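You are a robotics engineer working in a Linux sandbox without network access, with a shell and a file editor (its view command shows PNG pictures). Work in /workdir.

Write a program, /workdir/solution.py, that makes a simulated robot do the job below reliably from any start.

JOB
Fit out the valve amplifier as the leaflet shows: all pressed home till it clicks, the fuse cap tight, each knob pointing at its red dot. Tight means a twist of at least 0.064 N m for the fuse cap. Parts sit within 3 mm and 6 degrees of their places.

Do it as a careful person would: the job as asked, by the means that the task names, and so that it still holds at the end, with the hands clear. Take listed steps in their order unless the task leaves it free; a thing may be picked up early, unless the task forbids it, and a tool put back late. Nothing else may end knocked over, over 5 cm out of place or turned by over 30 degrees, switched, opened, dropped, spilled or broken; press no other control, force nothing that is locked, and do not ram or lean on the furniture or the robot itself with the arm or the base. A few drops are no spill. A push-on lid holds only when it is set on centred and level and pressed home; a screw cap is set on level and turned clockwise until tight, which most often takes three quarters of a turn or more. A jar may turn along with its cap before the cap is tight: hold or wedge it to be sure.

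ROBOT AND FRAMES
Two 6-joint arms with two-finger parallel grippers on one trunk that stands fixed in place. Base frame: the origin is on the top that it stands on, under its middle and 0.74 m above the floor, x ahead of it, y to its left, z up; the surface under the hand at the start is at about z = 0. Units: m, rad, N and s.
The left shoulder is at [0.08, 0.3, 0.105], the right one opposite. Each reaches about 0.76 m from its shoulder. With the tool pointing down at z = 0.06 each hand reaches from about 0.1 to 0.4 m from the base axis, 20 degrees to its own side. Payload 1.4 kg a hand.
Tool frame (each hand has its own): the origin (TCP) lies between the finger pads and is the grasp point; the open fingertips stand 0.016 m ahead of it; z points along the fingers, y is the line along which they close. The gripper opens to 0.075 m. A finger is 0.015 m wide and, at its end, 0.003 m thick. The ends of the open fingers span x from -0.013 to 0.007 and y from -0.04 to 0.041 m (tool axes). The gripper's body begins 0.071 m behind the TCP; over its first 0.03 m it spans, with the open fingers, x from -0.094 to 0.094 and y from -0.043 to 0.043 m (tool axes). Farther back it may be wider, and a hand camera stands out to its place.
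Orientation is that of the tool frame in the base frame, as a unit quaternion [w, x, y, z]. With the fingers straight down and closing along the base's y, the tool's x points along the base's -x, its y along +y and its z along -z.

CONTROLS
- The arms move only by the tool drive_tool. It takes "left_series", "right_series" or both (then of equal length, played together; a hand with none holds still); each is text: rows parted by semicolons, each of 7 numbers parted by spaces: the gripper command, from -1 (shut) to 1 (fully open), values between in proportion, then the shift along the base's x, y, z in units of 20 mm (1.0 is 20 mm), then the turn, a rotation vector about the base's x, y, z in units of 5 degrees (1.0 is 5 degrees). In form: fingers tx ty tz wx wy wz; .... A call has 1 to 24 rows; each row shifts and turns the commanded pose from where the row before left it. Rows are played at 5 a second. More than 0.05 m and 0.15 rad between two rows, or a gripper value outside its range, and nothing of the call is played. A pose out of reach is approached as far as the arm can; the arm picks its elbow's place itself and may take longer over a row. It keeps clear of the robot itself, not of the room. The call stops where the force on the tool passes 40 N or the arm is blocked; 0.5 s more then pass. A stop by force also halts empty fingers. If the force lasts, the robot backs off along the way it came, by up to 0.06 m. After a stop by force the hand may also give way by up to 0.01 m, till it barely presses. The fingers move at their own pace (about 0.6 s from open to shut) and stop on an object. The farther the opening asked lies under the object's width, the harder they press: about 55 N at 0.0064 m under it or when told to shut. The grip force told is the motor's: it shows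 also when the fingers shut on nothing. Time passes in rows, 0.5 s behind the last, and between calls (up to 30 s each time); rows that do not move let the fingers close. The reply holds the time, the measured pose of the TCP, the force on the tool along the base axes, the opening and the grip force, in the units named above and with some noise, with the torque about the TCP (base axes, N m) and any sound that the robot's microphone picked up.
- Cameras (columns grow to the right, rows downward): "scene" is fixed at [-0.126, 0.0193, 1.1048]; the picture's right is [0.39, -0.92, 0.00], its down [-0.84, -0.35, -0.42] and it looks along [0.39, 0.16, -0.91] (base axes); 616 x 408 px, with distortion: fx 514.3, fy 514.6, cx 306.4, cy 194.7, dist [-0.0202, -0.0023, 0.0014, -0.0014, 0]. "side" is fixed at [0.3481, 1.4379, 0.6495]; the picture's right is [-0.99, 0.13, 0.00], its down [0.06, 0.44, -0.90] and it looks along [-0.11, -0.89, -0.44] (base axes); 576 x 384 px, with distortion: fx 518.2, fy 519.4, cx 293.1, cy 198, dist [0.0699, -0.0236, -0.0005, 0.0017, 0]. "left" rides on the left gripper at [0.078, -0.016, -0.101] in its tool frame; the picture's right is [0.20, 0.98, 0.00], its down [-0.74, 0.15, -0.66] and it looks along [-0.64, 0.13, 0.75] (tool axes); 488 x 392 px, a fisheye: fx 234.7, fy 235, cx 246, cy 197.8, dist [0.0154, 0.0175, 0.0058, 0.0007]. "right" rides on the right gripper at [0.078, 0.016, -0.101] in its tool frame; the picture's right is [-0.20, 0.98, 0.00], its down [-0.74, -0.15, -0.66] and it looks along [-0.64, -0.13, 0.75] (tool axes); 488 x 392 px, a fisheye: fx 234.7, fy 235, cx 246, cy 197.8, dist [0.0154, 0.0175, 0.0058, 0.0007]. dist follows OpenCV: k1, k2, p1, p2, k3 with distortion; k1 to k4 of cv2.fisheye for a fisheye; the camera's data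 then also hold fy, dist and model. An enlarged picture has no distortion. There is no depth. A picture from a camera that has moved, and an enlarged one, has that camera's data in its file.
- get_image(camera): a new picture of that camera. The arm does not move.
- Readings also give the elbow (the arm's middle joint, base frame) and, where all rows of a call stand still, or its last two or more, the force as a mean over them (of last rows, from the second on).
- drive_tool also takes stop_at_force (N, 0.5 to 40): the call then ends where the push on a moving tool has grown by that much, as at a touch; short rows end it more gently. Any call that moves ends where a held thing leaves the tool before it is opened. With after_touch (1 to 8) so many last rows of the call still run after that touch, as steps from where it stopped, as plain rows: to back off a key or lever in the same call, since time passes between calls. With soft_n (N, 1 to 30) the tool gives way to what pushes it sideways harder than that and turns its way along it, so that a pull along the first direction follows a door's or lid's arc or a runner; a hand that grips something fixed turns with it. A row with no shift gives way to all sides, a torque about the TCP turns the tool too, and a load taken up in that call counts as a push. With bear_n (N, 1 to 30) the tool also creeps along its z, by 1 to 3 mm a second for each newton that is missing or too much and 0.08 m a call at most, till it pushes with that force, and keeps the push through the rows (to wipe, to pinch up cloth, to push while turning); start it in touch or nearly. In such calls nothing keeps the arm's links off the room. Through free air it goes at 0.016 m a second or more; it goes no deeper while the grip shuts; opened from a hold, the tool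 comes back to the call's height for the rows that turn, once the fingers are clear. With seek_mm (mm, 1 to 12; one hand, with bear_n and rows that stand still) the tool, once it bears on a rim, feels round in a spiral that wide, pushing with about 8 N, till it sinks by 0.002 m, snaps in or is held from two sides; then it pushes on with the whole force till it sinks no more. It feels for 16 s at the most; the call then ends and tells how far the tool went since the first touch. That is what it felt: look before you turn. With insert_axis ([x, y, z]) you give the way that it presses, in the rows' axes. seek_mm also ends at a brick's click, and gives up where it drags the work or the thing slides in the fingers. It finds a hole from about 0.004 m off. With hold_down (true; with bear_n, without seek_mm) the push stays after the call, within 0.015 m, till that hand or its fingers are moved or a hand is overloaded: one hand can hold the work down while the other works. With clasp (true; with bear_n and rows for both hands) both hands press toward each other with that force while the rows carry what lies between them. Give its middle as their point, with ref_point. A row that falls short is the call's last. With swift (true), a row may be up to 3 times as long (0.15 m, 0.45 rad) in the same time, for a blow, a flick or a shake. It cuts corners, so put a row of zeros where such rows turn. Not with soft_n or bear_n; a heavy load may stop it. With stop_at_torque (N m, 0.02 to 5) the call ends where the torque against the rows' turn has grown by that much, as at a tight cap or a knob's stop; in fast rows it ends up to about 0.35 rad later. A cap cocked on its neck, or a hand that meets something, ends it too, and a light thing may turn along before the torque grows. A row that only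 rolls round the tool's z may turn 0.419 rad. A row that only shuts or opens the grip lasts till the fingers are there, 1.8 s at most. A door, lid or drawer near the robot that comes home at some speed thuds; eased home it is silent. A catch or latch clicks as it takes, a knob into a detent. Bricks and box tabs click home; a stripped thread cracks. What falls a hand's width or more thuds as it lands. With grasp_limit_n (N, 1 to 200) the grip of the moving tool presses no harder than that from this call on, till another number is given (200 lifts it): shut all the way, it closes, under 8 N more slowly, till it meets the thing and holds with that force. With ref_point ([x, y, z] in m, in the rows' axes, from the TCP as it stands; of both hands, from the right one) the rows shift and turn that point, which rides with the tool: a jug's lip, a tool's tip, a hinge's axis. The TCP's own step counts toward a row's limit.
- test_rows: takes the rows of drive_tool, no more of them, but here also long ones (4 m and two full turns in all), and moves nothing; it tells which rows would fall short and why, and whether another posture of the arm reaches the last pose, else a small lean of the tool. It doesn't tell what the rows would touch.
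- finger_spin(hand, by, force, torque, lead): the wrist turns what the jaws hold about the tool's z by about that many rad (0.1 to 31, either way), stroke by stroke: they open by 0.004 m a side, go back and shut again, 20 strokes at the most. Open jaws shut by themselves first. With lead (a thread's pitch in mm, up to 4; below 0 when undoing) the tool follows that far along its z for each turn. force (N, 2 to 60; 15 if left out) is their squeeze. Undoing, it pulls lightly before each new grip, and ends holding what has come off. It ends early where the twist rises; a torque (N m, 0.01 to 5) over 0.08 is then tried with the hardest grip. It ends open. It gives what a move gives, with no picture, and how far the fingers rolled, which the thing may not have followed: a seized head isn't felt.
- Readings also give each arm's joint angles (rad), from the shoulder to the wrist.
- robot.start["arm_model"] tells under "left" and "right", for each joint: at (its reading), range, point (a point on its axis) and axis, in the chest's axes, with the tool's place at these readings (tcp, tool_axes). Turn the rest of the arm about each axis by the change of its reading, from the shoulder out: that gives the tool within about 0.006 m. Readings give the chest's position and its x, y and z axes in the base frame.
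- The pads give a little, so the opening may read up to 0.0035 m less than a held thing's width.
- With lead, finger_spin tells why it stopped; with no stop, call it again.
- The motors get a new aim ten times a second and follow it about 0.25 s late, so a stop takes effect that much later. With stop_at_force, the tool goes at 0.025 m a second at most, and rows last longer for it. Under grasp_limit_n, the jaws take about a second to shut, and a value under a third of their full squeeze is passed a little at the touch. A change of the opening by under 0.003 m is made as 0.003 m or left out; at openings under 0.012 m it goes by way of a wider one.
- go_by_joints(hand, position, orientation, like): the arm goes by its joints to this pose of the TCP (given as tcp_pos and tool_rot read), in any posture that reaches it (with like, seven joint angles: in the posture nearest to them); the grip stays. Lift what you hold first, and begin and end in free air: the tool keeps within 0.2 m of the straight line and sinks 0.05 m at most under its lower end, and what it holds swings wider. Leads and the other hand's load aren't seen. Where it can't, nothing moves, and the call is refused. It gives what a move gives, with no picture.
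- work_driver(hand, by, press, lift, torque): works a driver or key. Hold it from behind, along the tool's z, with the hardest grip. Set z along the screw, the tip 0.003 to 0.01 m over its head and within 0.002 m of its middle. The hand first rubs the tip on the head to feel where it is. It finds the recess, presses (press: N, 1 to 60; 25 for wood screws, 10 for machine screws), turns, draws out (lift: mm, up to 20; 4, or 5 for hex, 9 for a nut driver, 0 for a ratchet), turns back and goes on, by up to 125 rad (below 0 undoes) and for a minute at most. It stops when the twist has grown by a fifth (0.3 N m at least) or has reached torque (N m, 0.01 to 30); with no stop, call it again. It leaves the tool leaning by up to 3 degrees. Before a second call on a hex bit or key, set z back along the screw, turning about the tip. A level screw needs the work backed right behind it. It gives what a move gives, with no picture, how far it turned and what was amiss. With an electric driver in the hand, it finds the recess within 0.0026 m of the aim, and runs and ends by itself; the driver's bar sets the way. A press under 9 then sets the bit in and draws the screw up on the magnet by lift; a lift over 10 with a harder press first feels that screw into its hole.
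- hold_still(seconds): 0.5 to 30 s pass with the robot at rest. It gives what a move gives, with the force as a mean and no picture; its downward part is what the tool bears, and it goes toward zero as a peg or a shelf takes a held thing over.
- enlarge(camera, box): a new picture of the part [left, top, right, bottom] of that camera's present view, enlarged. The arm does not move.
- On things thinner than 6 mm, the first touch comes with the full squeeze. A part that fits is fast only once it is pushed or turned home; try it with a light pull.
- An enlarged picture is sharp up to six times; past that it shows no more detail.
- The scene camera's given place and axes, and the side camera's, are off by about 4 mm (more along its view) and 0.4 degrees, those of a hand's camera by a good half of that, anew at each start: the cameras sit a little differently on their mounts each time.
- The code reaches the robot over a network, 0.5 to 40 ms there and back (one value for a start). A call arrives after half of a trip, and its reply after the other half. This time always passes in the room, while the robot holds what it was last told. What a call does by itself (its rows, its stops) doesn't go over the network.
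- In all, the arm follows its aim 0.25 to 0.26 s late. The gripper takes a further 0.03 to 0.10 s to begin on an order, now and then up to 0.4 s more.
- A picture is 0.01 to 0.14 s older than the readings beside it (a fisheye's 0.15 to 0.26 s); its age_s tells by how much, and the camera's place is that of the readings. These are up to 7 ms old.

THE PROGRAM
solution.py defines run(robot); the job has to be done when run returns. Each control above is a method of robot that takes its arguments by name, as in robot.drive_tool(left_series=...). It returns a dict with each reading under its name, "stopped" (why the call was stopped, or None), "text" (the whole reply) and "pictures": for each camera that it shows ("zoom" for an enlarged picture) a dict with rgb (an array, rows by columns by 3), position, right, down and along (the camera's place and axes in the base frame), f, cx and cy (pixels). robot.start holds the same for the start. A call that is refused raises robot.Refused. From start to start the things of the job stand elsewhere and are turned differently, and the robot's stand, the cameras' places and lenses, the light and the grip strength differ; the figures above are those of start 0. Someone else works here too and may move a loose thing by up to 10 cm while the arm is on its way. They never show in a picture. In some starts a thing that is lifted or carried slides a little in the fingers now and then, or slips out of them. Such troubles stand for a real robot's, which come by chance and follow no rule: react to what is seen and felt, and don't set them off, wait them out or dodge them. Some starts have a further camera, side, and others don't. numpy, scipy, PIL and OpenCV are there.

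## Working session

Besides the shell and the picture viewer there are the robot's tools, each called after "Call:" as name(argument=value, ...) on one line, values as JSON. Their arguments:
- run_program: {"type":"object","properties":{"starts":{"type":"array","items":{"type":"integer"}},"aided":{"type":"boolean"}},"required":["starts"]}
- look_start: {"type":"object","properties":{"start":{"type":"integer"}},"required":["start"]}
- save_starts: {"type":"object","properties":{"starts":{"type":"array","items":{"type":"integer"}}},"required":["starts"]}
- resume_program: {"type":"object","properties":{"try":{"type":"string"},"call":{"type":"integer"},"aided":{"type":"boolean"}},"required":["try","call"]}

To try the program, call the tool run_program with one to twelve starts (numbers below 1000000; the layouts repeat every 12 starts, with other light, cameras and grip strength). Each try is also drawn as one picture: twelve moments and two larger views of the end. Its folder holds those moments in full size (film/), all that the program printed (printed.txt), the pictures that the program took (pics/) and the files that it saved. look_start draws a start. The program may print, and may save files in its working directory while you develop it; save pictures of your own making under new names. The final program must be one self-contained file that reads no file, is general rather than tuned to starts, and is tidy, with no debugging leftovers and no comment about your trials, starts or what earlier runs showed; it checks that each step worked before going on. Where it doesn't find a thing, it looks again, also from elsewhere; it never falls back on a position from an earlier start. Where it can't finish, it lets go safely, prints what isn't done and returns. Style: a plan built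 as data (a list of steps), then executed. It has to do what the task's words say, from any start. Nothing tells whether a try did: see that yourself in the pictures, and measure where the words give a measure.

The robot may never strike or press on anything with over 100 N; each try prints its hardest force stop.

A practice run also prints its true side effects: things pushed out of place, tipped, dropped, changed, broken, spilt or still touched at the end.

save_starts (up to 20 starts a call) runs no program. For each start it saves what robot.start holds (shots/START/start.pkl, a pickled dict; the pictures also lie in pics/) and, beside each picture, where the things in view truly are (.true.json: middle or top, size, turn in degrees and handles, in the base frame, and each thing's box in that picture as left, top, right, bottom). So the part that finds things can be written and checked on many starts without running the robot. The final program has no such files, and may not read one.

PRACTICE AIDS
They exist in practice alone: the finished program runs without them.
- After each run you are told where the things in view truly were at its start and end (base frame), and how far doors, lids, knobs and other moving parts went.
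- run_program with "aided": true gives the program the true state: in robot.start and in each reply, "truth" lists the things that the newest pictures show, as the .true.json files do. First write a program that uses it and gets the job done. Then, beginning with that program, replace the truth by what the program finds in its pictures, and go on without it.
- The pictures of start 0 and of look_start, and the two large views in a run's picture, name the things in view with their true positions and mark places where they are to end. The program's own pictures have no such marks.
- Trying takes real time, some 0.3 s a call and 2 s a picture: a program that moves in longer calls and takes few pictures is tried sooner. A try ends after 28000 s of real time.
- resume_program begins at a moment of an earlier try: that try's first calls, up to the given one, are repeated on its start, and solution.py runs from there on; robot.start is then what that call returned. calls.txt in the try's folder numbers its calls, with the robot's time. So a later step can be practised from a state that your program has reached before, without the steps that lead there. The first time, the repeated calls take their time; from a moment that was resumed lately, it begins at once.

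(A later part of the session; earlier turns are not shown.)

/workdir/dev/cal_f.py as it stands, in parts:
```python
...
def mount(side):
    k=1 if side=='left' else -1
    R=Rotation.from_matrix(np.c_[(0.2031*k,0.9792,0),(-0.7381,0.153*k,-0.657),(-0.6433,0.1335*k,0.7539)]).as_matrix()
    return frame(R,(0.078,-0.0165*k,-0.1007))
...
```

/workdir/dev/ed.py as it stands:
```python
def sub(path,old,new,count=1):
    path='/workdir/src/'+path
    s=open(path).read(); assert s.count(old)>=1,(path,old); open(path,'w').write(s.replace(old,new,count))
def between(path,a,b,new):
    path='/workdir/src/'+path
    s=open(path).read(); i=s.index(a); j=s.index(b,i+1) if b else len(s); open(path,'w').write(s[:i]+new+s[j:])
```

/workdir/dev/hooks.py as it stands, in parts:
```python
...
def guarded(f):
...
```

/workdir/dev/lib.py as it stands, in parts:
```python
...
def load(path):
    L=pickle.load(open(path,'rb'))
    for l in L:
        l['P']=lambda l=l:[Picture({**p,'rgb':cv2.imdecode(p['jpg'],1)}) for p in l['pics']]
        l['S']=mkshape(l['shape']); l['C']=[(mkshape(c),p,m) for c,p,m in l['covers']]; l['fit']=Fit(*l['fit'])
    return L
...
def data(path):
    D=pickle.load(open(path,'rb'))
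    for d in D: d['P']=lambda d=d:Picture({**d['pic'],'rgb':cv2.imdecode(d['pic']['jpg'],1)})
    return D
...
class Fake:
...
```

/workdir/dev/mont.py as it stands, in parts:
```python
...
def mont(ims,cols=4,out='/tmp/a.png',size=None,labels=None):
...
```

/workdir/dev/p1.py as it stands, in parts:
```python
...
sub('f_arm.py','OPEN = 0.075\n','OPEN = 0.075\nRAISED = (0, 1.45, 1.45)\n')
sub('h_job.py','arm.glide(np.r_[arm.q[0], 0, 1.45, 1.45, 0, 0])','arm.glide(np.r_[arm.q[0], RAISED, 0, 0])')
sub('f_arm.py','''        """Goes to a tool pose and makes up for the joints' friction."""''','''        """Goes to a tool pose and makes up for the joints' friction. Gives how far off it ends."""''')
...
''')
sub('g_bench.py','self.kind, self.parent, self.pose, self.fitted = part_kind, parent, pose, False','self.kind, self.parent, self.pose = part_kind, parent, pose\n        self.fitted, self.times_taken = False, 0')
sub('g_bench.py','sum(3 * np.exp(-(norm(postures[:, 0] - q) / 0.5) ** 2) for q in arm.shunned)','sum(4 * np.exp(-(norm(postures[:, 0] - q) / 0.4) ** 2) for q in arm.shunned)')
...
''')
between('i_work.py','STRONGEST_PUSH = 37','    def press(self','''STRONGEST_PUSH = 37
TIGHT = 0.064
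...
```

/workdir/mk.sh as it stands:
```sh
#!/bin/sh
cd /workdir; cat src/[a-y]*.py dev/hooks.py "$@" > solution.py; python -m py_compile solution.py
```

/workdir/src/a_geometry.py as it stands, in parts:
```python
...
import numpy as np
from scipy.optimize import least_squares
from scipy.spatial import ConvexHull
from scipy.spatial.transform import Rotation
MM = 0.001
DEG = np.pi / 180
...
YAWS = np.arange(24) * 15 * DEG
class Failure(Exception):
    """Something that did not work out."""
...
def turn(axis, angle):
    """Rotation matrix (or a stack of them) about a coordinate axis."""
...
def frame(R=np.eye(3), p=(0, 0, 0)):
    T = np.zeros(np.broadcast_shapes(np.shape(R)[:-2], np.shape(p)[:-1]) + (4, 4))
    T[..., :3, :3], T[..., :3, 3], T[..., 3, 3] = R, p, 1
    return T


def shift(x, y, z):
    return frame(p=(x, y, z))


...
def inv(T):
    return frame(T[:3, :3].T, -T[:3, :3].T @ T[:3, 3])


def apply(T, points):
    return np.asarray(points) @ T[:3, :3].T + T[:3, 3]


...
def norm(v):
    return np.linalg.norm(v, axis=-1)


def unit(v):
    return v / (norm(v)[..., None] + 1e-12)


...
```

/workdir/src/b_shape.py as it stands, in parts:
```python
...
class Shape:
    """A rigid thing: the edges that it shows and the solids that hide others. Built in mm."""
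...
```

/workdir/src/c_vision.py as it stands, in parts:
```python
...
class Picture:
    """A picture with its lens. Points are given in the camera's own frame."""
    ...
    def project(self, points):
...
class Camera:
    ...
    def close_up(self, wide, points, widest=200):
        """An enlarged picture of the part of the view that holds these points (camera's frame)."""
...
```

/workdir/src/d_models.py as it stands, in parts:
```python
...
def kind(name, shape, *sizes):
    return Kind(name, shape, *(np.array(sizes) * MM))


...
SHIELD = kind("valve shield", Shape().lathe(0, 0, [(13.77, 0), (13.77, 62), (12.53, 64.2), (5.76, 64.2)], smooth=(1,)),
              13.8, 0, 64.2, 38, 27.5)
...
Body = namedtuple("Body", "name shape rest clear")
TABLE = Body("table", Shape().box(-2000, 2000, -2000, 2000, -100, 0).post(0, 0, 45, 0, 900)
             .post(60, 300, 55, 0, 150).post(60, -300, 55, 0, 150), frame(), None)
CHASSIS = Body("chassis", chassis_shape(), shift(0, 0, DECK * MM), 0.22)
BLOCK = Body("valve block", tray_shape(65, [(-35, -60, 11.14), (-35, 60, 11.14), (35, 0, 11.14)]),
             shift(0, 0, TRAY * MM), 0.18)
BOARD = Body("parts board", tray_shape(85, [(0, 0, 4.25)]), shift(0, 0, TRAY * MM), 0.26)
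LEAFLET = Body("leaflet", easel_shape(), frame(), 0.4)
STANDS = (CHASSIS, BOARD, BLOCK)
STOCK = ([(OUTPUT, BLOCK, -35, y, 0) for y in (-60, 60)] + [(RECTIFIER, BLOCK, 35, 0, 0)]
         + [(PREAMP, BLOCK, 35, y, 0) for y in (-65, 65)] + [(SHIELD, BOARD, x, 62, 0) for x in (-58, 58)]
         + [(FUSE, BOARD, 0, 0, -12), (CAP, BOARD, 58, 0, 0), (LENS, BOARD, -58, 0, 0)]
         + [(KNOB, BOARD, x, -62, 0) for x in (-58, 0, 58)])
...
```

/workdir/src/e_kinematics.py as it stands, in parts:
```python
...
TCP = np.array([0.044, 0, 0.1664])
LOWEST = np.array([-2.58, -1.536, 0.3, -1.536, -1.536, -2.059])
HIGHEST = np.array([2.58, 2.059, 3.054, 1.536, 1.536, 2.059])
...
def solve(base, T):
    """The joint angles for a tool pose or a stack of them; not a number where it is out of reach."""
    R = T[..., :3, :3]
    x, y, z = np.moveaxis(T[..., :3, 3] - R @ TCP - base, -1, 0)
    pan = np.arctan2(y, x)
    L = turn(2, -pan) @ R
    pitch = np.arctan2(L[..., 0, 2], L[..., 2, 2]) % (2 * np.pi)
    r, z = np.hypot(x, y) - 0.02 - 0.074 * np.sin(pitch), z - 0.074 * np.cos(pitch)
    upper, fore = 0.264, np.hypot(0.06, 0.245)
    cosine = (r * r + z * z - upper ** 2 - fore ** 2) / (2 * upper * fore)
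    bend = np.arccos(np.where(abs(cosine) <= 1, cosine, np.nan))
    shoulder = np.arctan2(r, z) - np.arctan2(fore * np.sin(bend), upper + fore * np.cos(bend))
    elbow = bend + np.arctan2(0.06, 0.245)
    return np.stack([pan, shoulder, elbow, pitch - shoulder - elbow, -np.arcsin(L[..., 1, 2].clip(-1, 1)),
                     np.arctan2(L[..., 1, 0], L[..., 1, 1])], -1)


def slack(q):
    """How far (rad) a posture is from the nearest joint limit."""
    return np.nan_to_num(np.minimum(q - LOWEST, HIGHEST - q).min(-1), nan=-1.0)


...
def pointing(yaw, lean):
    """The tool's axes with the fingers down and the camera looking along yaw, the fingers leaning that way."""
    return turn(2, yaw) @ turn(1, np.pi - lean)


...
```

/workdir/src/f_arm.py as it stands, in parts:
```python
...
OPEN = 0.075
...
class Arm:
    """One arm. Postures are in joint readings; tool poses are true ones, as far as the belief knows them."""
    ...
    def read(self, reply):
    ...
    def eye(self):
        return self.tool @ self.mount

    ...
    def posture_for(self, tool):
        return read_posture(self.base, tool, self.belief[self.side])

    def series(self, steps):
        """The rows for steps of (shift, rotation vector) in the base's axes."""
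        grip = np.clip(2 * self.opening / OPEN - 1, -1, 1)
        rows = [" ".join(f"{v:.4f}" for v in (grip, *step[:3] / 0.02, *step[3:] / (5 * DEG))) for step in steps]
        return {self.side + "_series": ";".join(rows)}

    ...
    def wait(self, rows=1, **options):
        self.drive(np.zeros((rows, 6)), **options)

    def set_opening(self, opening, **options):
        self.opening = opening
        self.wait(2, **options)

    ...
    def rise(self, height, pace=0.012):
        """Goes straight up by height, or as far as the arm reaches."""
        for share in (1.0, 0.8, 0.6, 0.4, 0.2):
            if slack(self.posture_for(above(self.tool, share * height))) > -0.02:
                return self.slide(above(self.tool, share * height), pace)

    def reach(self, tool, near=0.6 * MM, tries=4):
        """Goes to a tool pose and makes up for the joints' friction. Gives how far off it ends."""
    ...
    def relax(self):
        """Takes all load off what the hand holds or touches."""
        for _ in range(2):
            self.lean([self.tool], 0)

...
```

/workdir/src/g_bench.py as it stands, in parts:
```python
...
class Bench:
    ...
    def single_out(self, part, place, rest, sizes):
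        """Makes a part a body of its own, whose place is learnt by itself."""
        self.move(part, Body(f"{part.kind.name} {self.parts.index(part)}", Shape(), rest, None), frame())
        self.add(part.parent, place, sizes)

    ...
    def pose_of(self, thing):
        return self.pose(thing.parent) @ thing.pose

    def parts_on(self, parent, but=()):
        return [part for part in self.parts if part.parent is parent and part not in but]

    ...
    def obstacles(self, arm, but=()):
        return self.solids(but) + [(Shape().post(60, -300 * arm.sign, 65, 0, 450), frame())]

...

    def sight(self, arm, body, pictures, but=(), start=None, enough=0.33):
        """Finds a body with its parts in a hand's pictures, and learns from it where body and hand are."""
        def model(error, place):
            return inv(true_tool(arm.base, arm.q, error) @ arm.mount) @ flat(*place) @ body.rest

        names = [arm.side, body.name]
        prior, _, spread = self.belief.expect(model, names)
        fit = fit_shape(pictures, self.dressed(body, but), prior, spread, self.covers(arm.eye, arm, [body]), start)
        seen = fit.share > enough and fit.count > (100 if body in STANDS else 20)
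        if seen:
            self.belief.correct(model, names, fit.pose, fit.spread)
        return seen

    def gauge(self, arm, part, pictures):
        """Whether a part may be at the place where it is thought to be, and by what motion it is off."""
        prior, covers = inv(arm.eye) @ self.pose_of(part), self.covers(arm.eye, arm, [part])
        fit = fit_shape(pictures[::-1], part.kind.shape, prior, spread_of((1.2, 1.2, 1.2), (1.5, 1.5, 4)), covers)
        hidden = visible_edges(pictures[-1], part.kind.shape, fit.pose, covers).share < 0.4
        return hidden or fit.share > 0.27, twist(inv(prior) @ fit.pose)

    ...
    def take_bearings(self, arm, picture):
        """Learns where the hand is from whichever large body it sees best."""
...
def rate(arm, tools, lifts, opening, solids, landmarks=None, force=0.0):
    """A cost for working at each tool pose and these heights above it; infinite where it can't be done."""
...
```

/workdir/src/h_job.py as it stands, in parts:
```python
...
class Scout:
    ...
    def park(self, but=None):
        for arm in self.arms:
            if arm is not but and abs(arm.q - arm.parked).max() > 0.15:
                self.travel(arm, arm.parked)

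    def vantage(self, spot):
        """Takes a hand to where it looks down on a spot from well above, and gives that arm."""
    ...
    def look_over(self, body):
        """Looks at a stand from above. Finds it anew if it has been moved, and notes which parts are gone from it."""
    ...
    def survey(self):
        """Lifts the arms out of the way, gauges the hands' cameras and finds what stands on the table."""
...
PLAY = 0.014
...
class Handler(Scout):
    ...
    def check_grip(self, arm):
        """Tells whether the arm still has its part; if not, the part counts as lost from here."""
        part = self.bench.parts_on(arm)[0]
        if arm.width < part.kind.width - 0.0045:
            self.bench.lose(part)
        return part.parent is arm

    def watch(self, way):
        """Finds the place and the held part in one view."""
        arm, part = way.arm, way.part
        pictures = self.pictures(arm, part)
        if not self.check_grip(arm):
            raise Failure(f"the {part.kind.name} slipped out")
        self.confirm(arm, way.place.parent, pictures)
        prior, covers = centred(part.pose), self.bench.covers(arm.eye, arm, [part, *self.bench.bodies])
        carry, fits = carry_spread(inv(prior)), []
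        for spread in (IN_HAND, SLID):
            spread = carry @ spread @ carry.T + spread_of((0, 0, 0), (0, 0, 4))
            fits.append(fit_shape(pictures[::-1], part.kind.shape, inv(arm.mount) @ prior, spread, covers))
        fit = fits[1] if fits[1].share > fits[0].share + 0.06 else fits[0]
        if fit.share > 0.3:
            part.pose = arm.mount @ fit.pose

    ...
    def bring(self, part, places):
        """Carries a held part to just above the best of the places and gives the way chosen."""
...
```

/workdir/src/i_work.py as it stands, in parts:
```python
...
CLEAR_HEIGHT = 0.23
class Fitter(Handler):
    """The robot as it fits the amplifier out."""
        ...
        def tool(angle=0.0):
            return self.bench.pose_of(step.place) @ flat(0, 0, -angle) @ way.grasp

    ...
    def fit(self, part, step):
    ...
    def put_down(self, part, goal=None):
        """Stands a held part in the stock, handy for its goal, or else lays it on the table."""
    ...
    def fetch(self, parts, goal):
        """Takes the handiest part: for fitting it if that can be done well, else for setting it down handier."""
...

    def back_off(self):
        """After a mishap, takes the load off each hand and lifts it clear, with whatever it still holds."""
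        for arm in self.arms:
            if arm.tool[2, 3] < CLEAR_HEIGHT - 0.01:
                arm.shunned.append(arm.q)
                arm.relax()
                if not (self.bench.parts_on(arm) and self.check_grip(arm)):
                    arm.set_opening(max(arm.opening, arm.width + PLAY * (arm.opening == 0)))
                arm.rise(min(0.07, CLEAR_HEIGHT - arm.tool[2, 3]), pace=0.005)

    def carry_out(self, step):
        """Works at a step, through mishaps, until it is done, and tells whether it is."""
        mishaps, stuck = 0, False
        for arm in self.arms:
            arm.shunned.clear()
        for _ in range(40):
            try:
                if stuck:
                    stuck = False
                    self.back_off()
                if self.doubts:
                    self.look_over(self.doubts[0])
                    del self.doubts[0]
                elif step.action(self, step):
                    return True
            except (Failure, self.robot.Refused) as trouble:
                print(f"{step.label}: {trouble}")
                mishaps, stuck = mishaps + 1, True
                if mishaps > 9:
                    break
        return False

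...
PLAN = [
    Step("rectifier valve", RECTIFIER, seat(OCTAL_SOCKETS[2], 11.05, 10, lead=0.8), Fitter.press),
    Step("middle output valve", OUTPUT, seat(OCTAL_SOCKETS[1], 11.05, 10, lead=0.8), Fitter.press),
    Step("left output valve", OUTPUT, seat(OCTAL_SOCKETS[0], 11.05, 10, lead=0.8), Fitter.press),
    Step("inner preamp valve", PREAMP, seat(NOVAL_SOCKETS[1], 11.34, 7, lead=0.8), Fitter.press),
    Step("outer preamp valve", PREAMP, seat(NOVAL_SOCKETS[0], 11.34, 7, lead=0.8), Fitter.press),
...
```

View /workdir/runs/024_start51/film.png

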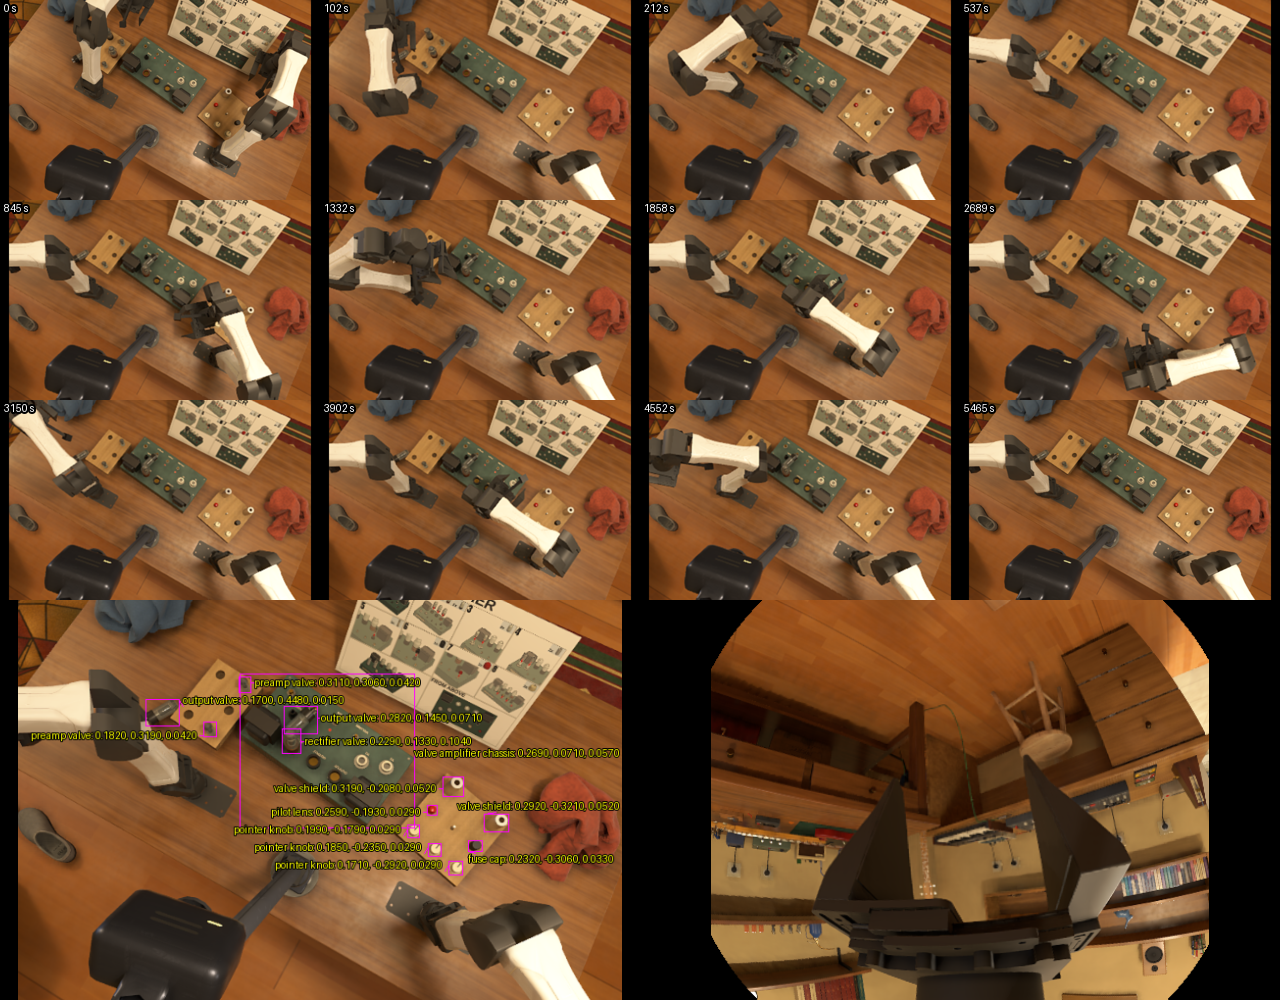

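```bash
cd /workdir && rm -rf /tmp/src_bak2 && cp -r src /tmp/src_bak2 && cd dev && python - <<'E'
from ed import *
sub('a_geometry.py','from scipy.optimize import least_squares\n','')
sub('e_kinematics.py','LOWEST = np.array([-2.58, -1.536, 0.3,','LOWEST = np.array([-2.58, -1.536, 0.42,')
sub('e_kinematics.py','''    """The joint angles for a tool pose or a stack of them; not a number where it is out of reach."""''','''    """The joint angles for a tool pose or a stack of them. Out of reach, the elbow is bent the wrong way."""''')
sub('e_kinematics.py','''    bend = np.arccos(np.where(abs(cosine) <= 1, cosine, np.nan))
''','''    bend = np.arccos(cosine.clip(-1, 1)) - 10 * np.maximum(cosine - 1, 0)
''')
sub('e_kinematics.py','''    return np.nan_to_num(np.minimum(q - LOWEST, HIGHEST - q).min(-1), nan=-1.0)''','''    return np.minimum(q - LOWEST, HIGHEST - q).min(-1)''')
sub('g_bench.py','def sight(self, arm, body, pictures, but=(), start=None, enough=0.33):','def sight(self, arm, body, pictures, but=(), start=None, enough=None):')
sub('g_bench.py','''        seen = fit.share > enough and fit.count > (100 if body in STANDS else 20)''','''        share, count = (0.33, 100) if body in STANDS else (0.24, 20)
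        seen = fit.share > (enough or share) and fit.count > count''')
sub('g_bench.py','fit.share > 0.27, twist','fit.share > 0.24, twist')
sub('h_job.py','if fit.share > 0.3:\n            part.pose','if fit.share > 0.25:\n            part.pose')
between('i_work.py','    def back_off(self):','    def carry_out','''    def back_off(self):
        """After a mishap, takes the load off each hand and lifts it clear, with whatever it still holds."""
        for arm in self.arms:
            low = arm.tool[2, 3] < CLEAR_HEIGHT - 0.01
            if low:
                arm.shunned.append(arm.q)
            if low or self.bench.parts_on(arm):
                arm.relax()
                if not (self.bench.parts_on(arm) and self.check_grip(arm)):
                    arm.set_opening(max(arm.opening, arm.width + PLAY * (arm.opening == 0)))
            if low:
                arm.rise(min(0.07, CLEAR_HEIGHT - arm.tool[2, 3]), pace=0.005)

''')
E
python - <<'E'
import json,glob
f=sorted(glob.glob('/workdir/shots/0/pics/*scene*true.json'))[0]
T=json.load(open(f)); T=T if isinstance(T,list) else T.get('things',T)
for t in T:
    if 'output' in t['name'] or 'knob' in t['name']: print(t)
E
cat truth.py | head -30; cat f6.py
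```

```text
{'name': 'output valve', 'centre': [0.137, 0.647, 0.015], 'size': [0.032, 0.032, 0.085], 'yaw': -55.0, 'tilt': 91, 'foot_top_z': [-0.004, 0.035], 'box': [93, 186, 110, 223]}
{'name': 'output valve', 'centre': [0.305, 0.585, 0.052], 'size': [0.032, 0.032, 0.085], 'yaw': -90.0, 'tilt': 0, 'foot_top_z': [0.01, 0.095], 'box': [147, 135, 167, 160]}
{'name': 'pointer knob', 'centre': [0.203, -0.03, 0.029], 'size': [0.024, 0.024, 0.018], 'yaw': -59.0, 'tilt': 0, 'foot_top_z': [0.02, 0.038], 'box': [381, 282, 394, 296]}
{'name': 'pointer knob', 'centre': [0.233, -0.08, 0.029], 'size': [0.024, 0.024, 0.018], 'yaw': -59.0, 'tilt': 0, 'foot_top_z': [0.02, 0.038], 'box': [407, 278, 420, 292]}
{'name': 'pointer knob', 'centre': [0.263, -0.13, 0.029], 'size': [0.024, 0.024, 0.018], 'yaw': -59.0, 'tilt': 0, 'foot_top_z': [0.02, 0.038], 'box': [434, 274, 447, 288]}
import json,glob
def things(s):
    T={}
    for f in sorted(glob.glob(f'/workdir/shots/{s}/pics/*.true.json')):
        for t in json.load(open(f))['things']:
            T[(t['name'],tuple(t['centre']))]=t
    return [T[k] for k in sorted(T)]
from lib import *
Fitter.choose=Fitter.best_way
def fake_take(self,way,places): self.way=way
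Fitter.take=fake_take
rng=np.random.default_rng(int(os.environ.get('SEED',0)))
for k in map(int,sys.argv[1:]):
    job=fake_job(k); b=job.bench; out=[]; t=time.time()
    for p in b.parts:
        if p.kind is KNOB: p.pose=p.pose@flat(0,0,rng.uniform(-3.14,3.14))
    for st in PLAN:
        if st.finish is None:
            w=job.wrench(st.place); out.append(f'screw {w.arm.side[0]}{w.cost:.1f} L{180-tilt_of(w.grasp)/DEG:.0f}'); continue
        for _ in range(4):
            ps=[p for p in b.parts if p.kind is st.kind and not p.fitted]
            try: job.fetch(ps,st.place)
            except Failure: out.append(st.kind.name[:4]+' NONE'); b.move(ps[0],CHASSIS,st.place.pose); ps[0].fitted=True; break
            w=job.way; part=w.part; a=w.arm; q0=a.posture_for(b.pose_of(part)@w.grasp); q1=pushing(a.posture_for(b.pose_of(w.place)@w.setting),w.place.force)
            g=min(self_gap(a.base,q0),self_gap(a.base,q1))
            out.append(f'{st.kind.name[:4] if w.place is st.place else "VIA"} {a.side[0]}{w.cost:.1f} L{180-tilt_of(w.grasp)/DEG:.0f}'+(f' g{g/MM:.0f}' if g<0.025 else ''))
            b.move(part,w.place.parent,w.place.pose); part.times_taken+=1
            if w.place is st.place: part.fitted=True; break
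    print(k,'|'.join(out[3:]),round(time.time()-t))
```

```bash
cd /workdir/dev && python - <<'E'
from ed import *
between('h_job.py','    def vantage(self, spot):','        cost, arm, posture = min(options','''    def vantage(self, spot, eyes=()):
        """Takes a hand to where it looks down on a spot from well above and not from these eyes. Gives that arm."""
        options, R = [(np.inf, None, None)], pointing(YAWS[:, None], np.arange(-45, 31, 15) * DEG).reshape(-1, 3, 3)
        ring = spot + 0.08 * turn(2, YAWS)[:, 0]
        for arm, far, across, down in itertools.product(self.arms, (0.27, 0.34), (-0.4, 0, 0.4), (-0.5, -0.25)):
            sight = unit(arm.mount[:3, :3] @ (across, down, 1))
            tools, rays = frame(R, spot - R @ (arm.mount[:3, 3] + sight * far)), R @ sight
            cost = rate(arm, tools, [0], OPEN, self.bench.obstacles(arm), ring) + 3 * norm(spot - arm.base)
            cost += sum(8 * np.exp(-(norm(rays - unit(spot - eye[:3, 3])) / 0.45) ** 2) for eye in eyes)
            cost += np.where((tools[:, 2, 3] > spot[2] + 0.1) & (tools[:, 2, 3] > 0.14) & (rays[:, 2] < -0.7),
                             abs(across) - 5 * far - 2 * down + 3 * rays[:, 2], np.inf)
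            options.append((cost.min(), arm, arm.posture_for(tools[np.argmin(cost)])))
''')
E
cat > drop.py <<'E'
# ======== drop harness
RNG=np.random.default_rng(0); ARMED={'on':False}
_drive=Arm.drive
def drive(self,steps,**o):
    if ARMED['on'] and self.opening==0 and len(steps)>=ARMED['min'] and np.any(steps):
        ARMED['on']=False
        k=int(RNG.integers(0,len(steps))); w=self.width; steps=list(steps)+[np.zeros(6)]*4
        head=self.series(steps[max(0,k-20):k])[self.side+'_series']
        if k>20: _drive(self,steps[:k-20])
        self.opening=w+0.008
        tail=self.series(steps[k:k+3])[self.side+'_series']
        self.read(self.robot.drive_tool(**{self.side+'_series':';'.join(x for x in (head,tail) if x)}))
        print('DROP at',(self.tool[:3,3]/MM).round(0),'row',k,'of',len(steps)-4)
        self.opening=0; self.wait(4); self.aimed=None
        raise Failure('the held thing left the tool (harness)')
    return _drive(self,steps,**o)
Arm.drive=drive
def small(p): return {**{k:v for k,v in p.data.items() if k!='rgb'},'jpg':cv2.imencode('.png',p.rgb)[1]}
def snapshot(job):
    b=job.bench
    nm=lambda p: None if p is None else p.side if isinstance(p,Arm) else p.name
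    return dict(belief=(job.belief.mean.copy(),job.belief.spread.copy(),dict(job.belief.index)),
        arms=[dict(q=a.q.copy(),mount=a.mount,width=a.width,opening=a.opening) for a in job.arms],
        bodies=[(x.name,x.rest) for x in b.bodies],parts=[(nm(p.parent),p.pose,p.fitted) for p in b.parts])
E
cat > x10.py <<'E'
KEEP=False; VERB=False
def collect(robot):
    global RNG
    RNG=np.random.default_rng(int(robot.start['pictures']['scene']['rgb'].sum()))
    job=Fitter(robot); job.survey(); b=job.bench; D=[]
    cams=[Camera(robot,n) for n in ('scene','side') if n in robot.start['pictures']]
    mode=RNG.random()
    for step in PLAN:
        if step.finish is None: continue
        big=step.kind.low<0
        if RNG.random()>(0.35 if big else 0.9):
            if big or step.kind is SHIELD: job.carry_out(step)
            continue
        try:
            while job.doubts: job.look_over(job.doubts.pop(0))
            cand=[p for p in b.parts if p.kind is step.kind and not p.fitted and p.parent in STANDS]
            if not cand: continue
            job.park(); ref=[c.wide() for c in cams]; before=snapshot(job)
            job.fetch(cand,step.place)
            held=[p for p in b.parts if p.parent in job.arms]
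            if not held: continue
            part=held[0]; arm=part.parent
            ARMED.update(on=True,min=6)
            try: job.bring(part,[step.place])
            except Failure as e: print(e)
            job.back_off()
            if part.parent is not None: print('still held'); job.put_down(part); continue
            job.park(); now=[c.wide() for c in cams]; T=SPY.last_truth
            old=[t['centre'] for t in D[-1]['truth']] if D else []
            key=part.kind.name.split()[0 if big else -1]
            known=[b.pose_of(p)[:3,3] for p in b.parts if p is not part and p.kind is part.kind]
            mine=[t for t in T if key in t['name'] and (key!='fuse' or t['name'].endswith('fuse')) and 'size' in t and all(norm(np.array(t['centre'][:2])-k[:2])>0.012 for k in known)]
            print('DROPPED',part.kind.name,[(t['name'],t['centre'],t['tilt'],t['yaw']) for t in mine])
            rec=dict(part=b.parts.index(part),ref=[small(p) for p in ref],now=[small(p) for p in now],before=before,after=snapshot(job),truth=T,mine=mine,views=[])
            D.append(rec)
            if mine:
                spot=np.array(mine[0]['centre']); eyes=[]
                for k in range(3):
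                    a=job.vantage(spot,eyes)
                    if not a: break
                    wide=a.camera.wide(); b.take_bearings(a,wide); eyes.append(a.eye)
                    r=0.025+(part.kind.high-part.kind.low)/2
                    close=a.camera.close_up(wide,apply(inv(a.eye),spot+r*turn(2,YAWS)[:,0]),370)
                    rec['views'].append(dict(side=a.side,wide=small(wide),close=small(close),snap=snapshot(job),truth=SPY.last_truth))
                b.single_out(part,np.r_[spot[:2],0],shift(0,0,spot[2]-0.01),(MM,MM,DEG))
            else: b.single_out(part,np.r_[2,2,0],frame(),(MM,MM,DEG))
            part.fitted=True
        except (Failure,robot.Refused) as e:
            print('trouble',e); ARMED['on']=False
            try: job.back_off()
            except Failure: pass
        pickle.dump(D,open('drops.pkl','wb'))
    job.park()
run=guarded(collect)
E
cd .. && ./mk.sh dev/drop.py dev/x10.py && echo ok
```

```text
ok
```

Call:
run_program(starts=[60,62], aided=true)

```text
start 60: the program ran to its end; ended at 2617 s after 1470 calls; force stops 1, the hardest at 40 N; side effects: none; picture: runs/025_start60/film.png
truly, at the start (base frame, m): valve amplifier chassis middle [0.293, 0.282, 0.057], turned -83.0 degrees; ceramic fuse middle [0.286, -0.048, 0.024], turned -59.0 degrees; output valve middle [0.137, 0.647, 0.015], turned -55.0 degrees; output valve middle [0.305, 0.585, 0.052], turned -90.0 degrees; rectifier valve middle [0.245, 0.515, 0.056], turned -90.0 degrees; preamp valve middle [0.18, 0.515, 0.042], turned -90.0 degrees; valve shield middle [0.309, 0.034, 0.052], turned -59.0 degrees; preamp valve middle [0.31, 0.515, 0.042], turned -90.0 degrees; valve shield middle [0.369, -0.065, 0.052], turned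 -59.0 degrees; pointer knob middle [0.203, -0.03, 0.029], turned -59.0 degrees; pointer knob middle [0.233, -0.08, 0.029], turned -59.0 degrees; pointer knob middle [0.263, -0.13, 0.029], turned -59.0 degrees; fuse cap middle [0.316, -0.097, 0.033], turned -59.0 degrees; pilot lens middle [0.256, 0.002, 0.029], turned -59.0 degrees; red band t-shirt middle [0.377, -0.272, 0.037], its own corners (two of the hem, then the upper outer ends) [[0.436, -0.247, 0.001], [0.386, -0.294, 0.001], [0.271, -0.261, 0.006], [0.351, -0.232, 0.001]], the middle of its top edge [0.363, -0.254, 0.073], 17% lying open; amplifier leaflet middle [0.556, 0.133, 0.133], turned -84.0 degrees
truly, at the end (base frame, m): valve amplifier chassis middle [0.293, 0.282, 0.057], turned -83.0 degrees; ceramic fuse middle [0.286, -0.048, 0.024], turned -59.0 degrees; output valve middle [0.334, 0.343, 0.1], turned 108.0 degrees; output valve middle [0.336, 0.286, 0.106], turned -83.0 degrees; rectifier valve middle [0.316, 0.255, 0.077], turned 84.0 degrees; preamp valve middle [0.27, 0.362, 0.09], turned 172.0 degrees; valve shield middle [0.321, 0.086, 0.014], turned -74.0 degrees; preamp valve middle [0.243, 0.41, 0.09], turned -54.0 degrees; valve shield middle [0.336, 0.408, 0.128], turned -6.0 degrees; pointer knob middle [0.274, 0.089, 0.011], turned 77.0 degrees; pointer knob middle [0.273, 0.031, 0.031], turned -21.0 degrees; pointer knob middle [0.263, -0.13, 0.029], turned -59.0 degrees; fuse cap middle [0.321, -0.077, 0.033], turned -52.0 degrees; pilot lens middle [0.239, 0.086, 0.009], turned 54.0 degrees; valve block middle [0.245, 0.55, 0.01], turned -90.0 degrees
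 knob cost 1.9 lean 0 on chassis]
DROP at [275. 140. 154.] row 5 of 14
the held thing left the tool (harness)
 back_off() @1376 t 2457 cpu 1054
    lose(knob) @1378 t 2459 cpu 1054
DROPPED knob [('pointer knob', [0.274, 0.089, 0.011], 90, 77.0)]
    vantage([0.27 0.09 0.01]) -> left
    vantage([0.27 0.09 0.01]) -> right
    vantage([0.27 0.09 0.01]) -> left
    choose() -> [right knob cost 4.4 lean 30 on chassis]
 take([right knob cost 4.4 lean 30 on chassis]) @1407 t 2520 cpu 1057
    choose() -> [right knob cost 4.5 lean 30 on chassis]
    choose() -> [right knob cost 1.6 lean 30 on chassis]
   !1439 drive_tool ['heard: thud']
DROP at [281.  84. 146.] row 4 of 13
the held thing left the tool (harness)
 back_off() @1440 t 2551 cpu 1059
    lose(knob) @1442 t 2553 cpu 1059
DROPPED knob [('pointer knob', [0.273, 0.031, 0.031], 90, -21.0)]
    vantage([0.27 0.03 0.03]) -> left
    vantage([0.27 0.03 0.03]) -> right
    vantage([0.27 0.03 0.03]) -> left
END calls 1470 t 2617.0 cpu 1061
.........................................................................................................................................................................................................................................................................................................................................................................................................................................................................................................................................................................................................................................................................................................................................................................................................................................................................................................................................................................................................................................................................................................................................................................................................................................................................................................................................................................................................................................................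...................................................................................................

start 62: the program ran to its end; ended at 795 s after 586 calls; force stops 0; side effects: none; picture: runs/025_start62/film.png
truly, at the start (base frame, m): valve amplifier chassis middle [0.302, 0.084, 0.057], turned -99.0 degrees; ceramic fuse middle [0.241, -0.215, 0.024], turned -96.0 degrees; output valve middle [0.185, 0.385, 0.052], turned -90.0 degrees; output valve middle [0.305, 0.385, 0.052], turned -90.0 degrees; rectifier valve middle [0.245, 0.315, 0.056], turned -90.0 degrees; preamp valve middle [0.18, 0.315, 0.042], turned -90.0 degrees; valve shield middle [0.308, -0.164, 0.052], turned -96.0 degrees; preamp valve middle [0.31, 0.315, 0.042], turned -90.0 degrees; valve shield middle [0.297, -0.279, 0.052], turned -96.0 degrees; pointer knob middle [0.185, -0.151, 0.029], turned -96.0 degrees; pointer knob middle [0.179, -0.209, 0.029], turned -96.0 degrees; pointer knob middle [0.173, -0.267, 0.029], turned -96.0 degrees; fuse cap middle [0.235, -0.273, 0.033], turned -96.0 degrees; pilot lens middle [0.247, -0.158, 0.029], turned -96.0 degrees; valve block middle [0.245, 0.35, 0.01], turned -90.0 degrees; red band t-shirt middle [0.377, -0.473, 0.037], its own corners (two of the hem, then the upper outer ends) [[0.436, -0.447, 0.001], [0.386, -0.494, 0.001], [0.272, -0.461, 0.006], [0.351, -0.432, 0.001]], the middle of its top edge [0.365, -0.459, 0.076], 16% lying open
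truly, at the end (base frame, m): valve amplifier chassis middle [0.302, 0.084, 0.057], turned -99.0 degrees; ceramic fuse middle [0.262, -0.205, 0.036], turned -96.0 degrees; output valve middle [0.263, 0.278, 0.033], turned -99.0 degrees; output valve middle [0.328, 0.226, 0.071], turned 167.0 degrees; rectifier valve middle [0.247, 0.384, 0.037], turned -95.0 degrees; preamp valve middle [0.18, 0.315, 0.042], turned -90.0 degrees; valve shield middle [0.131, -0.097, 0.014], turned -38.0 degrees; preamp valve middle [0.301, 0.167, 0.09], turned 95.0 degrees; valve shield middle [0.297, -0.279, 0.052], turned -96.0 degrees; pointer knob middle [0.3, 0.087, 0.065], turned -69.0 degrees; pointer knob middle [0.179, -0.209, 0.029], turned -96.0 degrees; pointer knob middle [0.173, -0.267, 0.029], turned -96.0 degrees; fuse cap middle [0.214, -0.202, 0.033], turned -88.0 degrees; pilot lens middle [0.273, -0.124, 0.009], turned -100.0 degrees
ht pilot lens cost 3.5 lean 0 on chassis]
DROP at [246. -78. 135.] row 1 of 6
the held thing left the tool (harness)
 back_off() @498 t 655 cpu 91
    lose(pilot lens) @500 t 657 cpu 91
DROPPED pilot lens [('pilot lens', [0.273, -0.124, 0.009], 180, -100.0)]
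    vantage([ 0.27 -0.12  0.01]) -> right
    vantage([ 0.27 -0.12  0.01]) -> right
    vantage([ 0.27 -0.12  0.01]) -> left
    choose() -> [right knob cost 3.9 lean 0 on chassis]
 take([right knob cost 3.9 lean 0 on chassis]) @527 t 710 cpu 94
    choose() -> [right knob cost 4.2 lean 0 on chassis]
    choose() -> [right knob cost 1.7 lean 0 on chassis]
   !560 drive_tool ['heard: thud']
DROP at [249.  40. 146.] row 11 of 12
the held thing left the tool (harness)
 back_off() @561 t 742 cpu 96
    lose(knob) @563 t 744 cpu 96
DROPPED knob [('pointer knob', [0.3, 0.087, 0.065], 0, -69.0)]
    vantage([0.3  0.09 0.07]) -> left
    vantage([0.3  0.09 0.07]) -> left
    vantage([0.3  0.09 0.07]) -> right
END calls 586 t 795.1 cpu 99
............................................................................................................................................................................................................................................................................................................................................................................................................................................................................................................................................................................................................................................................................................................................................................................................................................................................................................................................................................................................................................................................................................................................................................................................................................................................................................................................................................................................................................................................................................................................................................
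```

```bash
cd /workdir && for s in 60 62; do grep -h "DROP\|trouble\|still held" runs/025_start$s/printed.txt | cut -c1-200; done; cat dev/mont.py; cat > dev/dl.py <<'E'
from lib import *
def P(d): return Picture({**d,'rgb':cv2.imdecode(d['jpg'],1)})
def restore(snap):
    job=Fitter(Fake()); b=job.bench
    job.belief.mean,job.belief.spread,job.belief.index=snap['belief'][0].copy(),snap['belief'][1].copy(),dict(snap['belief'][2])
    for a,s in zip(job.arms,snap['arms']): a.__dict__.update(s)
    named={x.name:x for x in (TABLE,CHASSIS,BOARD,BLOCK,LEAFLET)}
    b.bodies=[named.get(n) or Body(n,Shape(),r,None) for n,r in snap['bodies']]
    named={x.name:x for x in b.bodies}; named.update({a.side:a for a in job.arms}); named[None]=None
    for p,(n,pose,f) in zip(b.parts,snap['parts']): p.parent,p.pose,p.fitted=named[n],pose,f
    return job
def drops(*dirs):
    out=[]
    for d in dirs or sorted(glob.glob('/workdir/runs/*/drops.pkl')):
        d=d if d.endswith('.pkl') else d+'/drops.pkl'
        for r in pickle.load(open(d,'rb')): r['run']=d.split('/')[-2]; r['kind']=STOCK[r['part']][0]; out.append(r)
    return out
E
cd dev && python - <<'E'
from dl import *
D=drops(); ims=[]
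for r in D:
    for v in r['views'][:2]:
        im=P(v['close']).rgb; im=cv2.resize(im,(260,260*im.shape[0]//im.shape[1]),interpolation=cv2.INTER_AREA); im=(255*(im/255.)**0.7).astype(np.uint8)
        cv2.putText(im,f"{D.index(r)} {r['kind'].name} {r['mine'][0]['tilt']}",(3,14),0,0.45,(255,255,0)); ims.append(im)
print(len(ims),P(v['close']).rgb.shape)
W=6; ims+= [0*ims[0]]*(-len(ims)%W)
cv2.imwrite('/tmp/m.png',np.vstack([np.hstack(ims[i:i+W]) for i in range(0,len(ims),W)])[...,::-1])
E
```

```text
DROP at [343. 235. 318.] row 13 of 20
DROPPED rectifier valve [('rectifier valve', [0.316, 0.254, 0.075], 95, 101.0)]
DROP at [306. 183. 211.] row 5 of 19
DROPPED valve shield [('valve shield', [0.314, 0.095, 0.014], 90, -79.0)]
DROP at [297. 400. 236.] row 20 of 25
DROPPED valve shield [('valve shield', [0.336, 0.408, 0.128], 90, -6.0)]
trouble the hand does not get to the fuse
DROP at [336.  -4. 129.] row 1 of 12
DROPPED fuse cap [('fuse cap', [0.321, -0.077, 0.033], 0, -52.0)]
DROP at [265. 116. 152.] row 2 of 6
DROPPED pilot lens [('pilot lens', [0.257, 0.095, 0.009], 119, 112.0)]
trouble the hand does not get to the knob
DROP at [275. 140. 154.] row 5 of 14
DROPPED knob [('pointer knob', [0.274, 0.089, 0.011], 90, 77.0)]
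DROP at [281.  84. 146.] row 4 of 13
DROPPED knob [('pointer knob', [0.273, 0.031, 0.031], 90, -21.0)]
DROP at [299. 186. 264.] row 6 of 17
DROPPED rectifier valve [('rectifier valve', [0.297, 0.247, 0.102], 0, -93.0)]
DROP at [344. 155. 232.] row 9 of 16
DROPPED output valve [('output valve', [0.328, 0.226, 0.071], 91, 167.0)]
DROP at [330. 232. 294.] row 12 of 22
DROPPED output valve [('output valve', [0.263, 0.278, 0.033], 88, -99.0)]
DROP at [311.  54. 239.] row 8 of 17
DROPPED valve shield [('valve shield', [0.131, -0.097, 0.014], 90, -38.0)]
trouble the valve shield can't be reached
DROP at [ 281. -193.  154.] row 1 of 25
DROPPED fuse [('ceramic fuse', [0.262, -0.205, 0.036], 0, -96.0)]
trouble the fuse cap is not where it was
DROP at [246. -78. 135.] row 1 of 6
DROPPED pilot lens [('pilot lens', [0.273, -0.124, 0.009], 180, -100.0)]
DROP at [249.  40. 146.] row 11 of 12
DROPPED knob [('pointer knob', [0.3, 0.087, 0.065], 0, -69.0)]
import numpy as np, cv2
def mont(ims,cols=4,out='/tmp/a.png',size=None,labels=None):
    if size: ims=[cv2.resize(i,size,interpolation=cv2.INTER_AREA) for i in ims]
    h=max(i.shape[0] for i in ims); w=max(i.shape[1] for i in ims); rows=(len(ims)+cols-1)//cols
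    W=np.zeros((rows*h,cols*w,3),np.uint8)
    for k,i in enumerate(ims):
        if i.ndim==2: i=np.dstack([i]*3)
        y,x=k//cols*h,k%cols*w
        W[y:y+i.shape[0],x:x+i.shape[1]]=np.clip(i,0,255)
        if labels is not None: cv2.putText(W,str(labels[k]),(x+3,y+14),0,0.5,(0,255,255),1,cv2.LINE_AA)
    cv2.imwrite(out,W[:,:,::-1])Traceback (most recent call last):
  File "<stdin>", line 6, in <module>
ValueError: The truth value of an array with more than one element is ambiguous. Use a.any() or a.all()
```

View /tmp/m.png

```text
The path /tmp/m.png does not exist. Please provide a valid path.
```

```bash
cd /workdir/dev && cat > m3.py <<'E'
from dl import *
D=drops(*sys.argv[2:]); ims=[]; lab=[]
for i,r in enumerate(D):
    for v in r['views'][:int(sys.argv[1])]:
        im=P(v['close']).rgb; ims.append((255*(im/255.)**0.7).astype(np.uint8)); lab.append(f"{i} {r['kind'].name} {r['mine'][0]['tilt']}")
print(len(ims),im.shape); mont(ims,7,'/tmp/m.png',(240,240),lab)
E
python m3.py 2
```

```text
28 (488, 488, 3)
```

View /tmp/m.png

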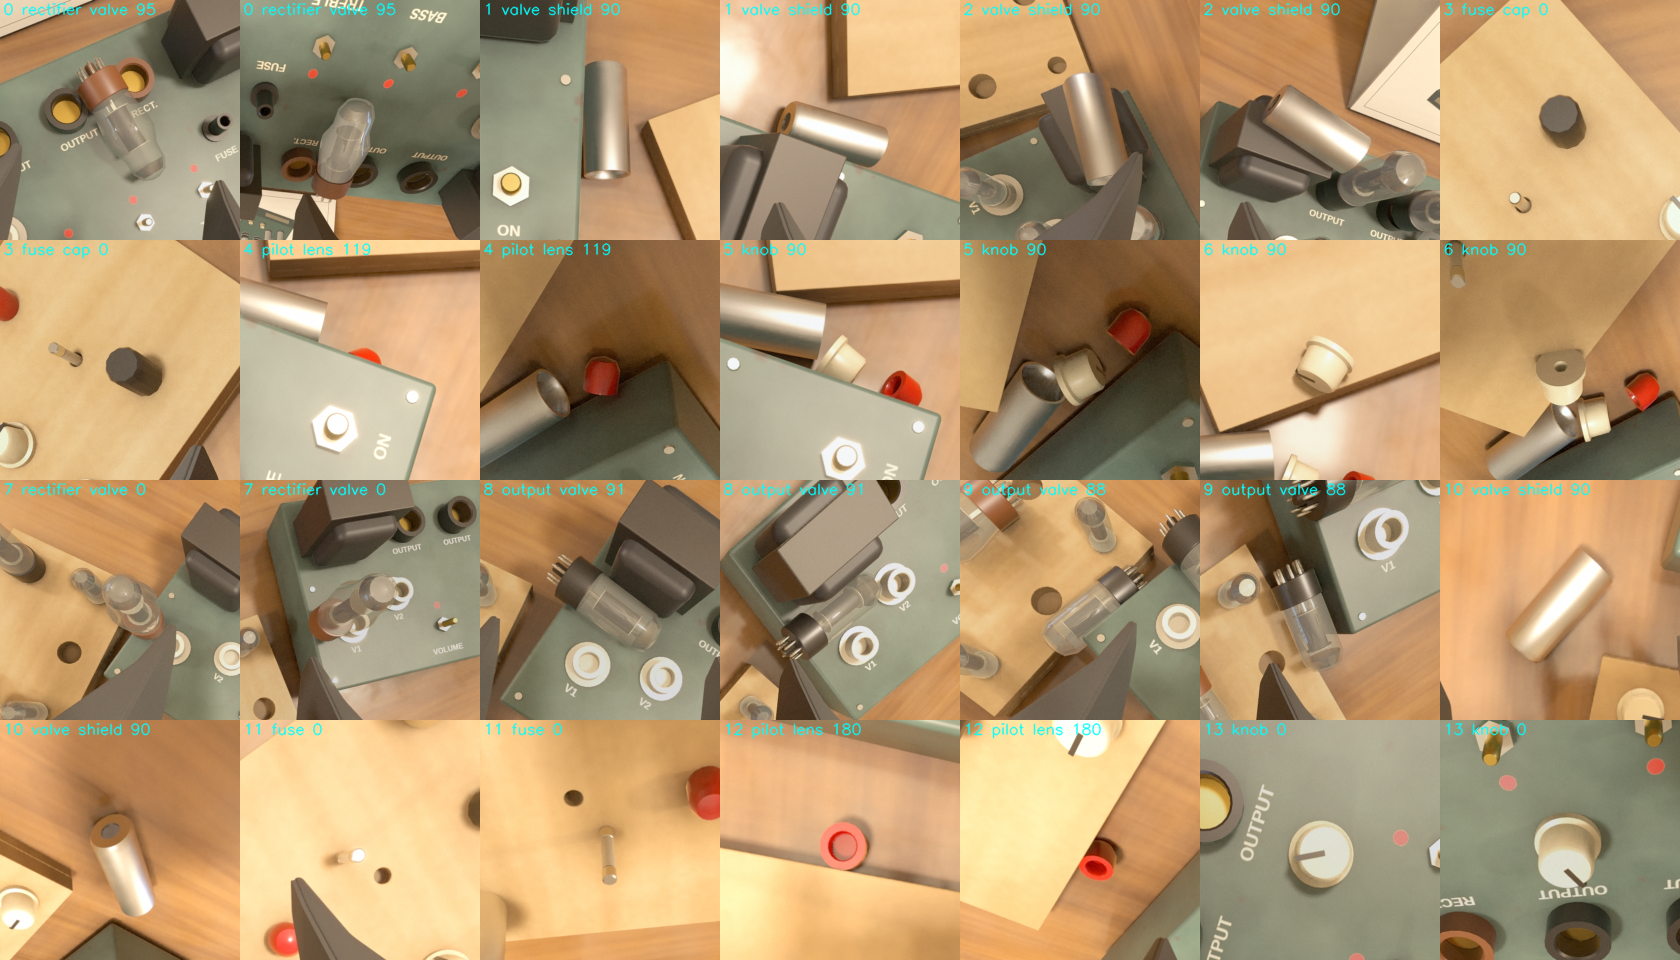

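```bash
cd /workdir/dev && cat > m4.py <<'E'
from dl import *
D=drops(*sys.argv[1:]); ims=[]; lab=[]
for i,r in enumerate(D):
    a,b=P(r['ref'][0]),P(r['now'][0])
    d=b.tones-a.tones; d-=np.median(d,(0,1)); d=norm(cv2.GaussianBlur(d,(0,0),0.8)*(1,0.6,0.6))
    im=np.dstack([np.clip(d*600,0,255)]*3).astype(np.uint8).copy()
    u,v=b.project(apply(inv(b.pose),np.array(r['mine'][0]['centre']))) if r['mine'] else (0,0)
    cv2.circle(im,(int(u),int(v)),26,(255,0,0),1)
    ims.append(im); lab.append(f"{i} {r['kind'].name} med {np.median(d):.3f}")
mont(ims[:12],3,'/tmp/m.png',None,lab)
E
python m4.py
```

```text
(no output)
```

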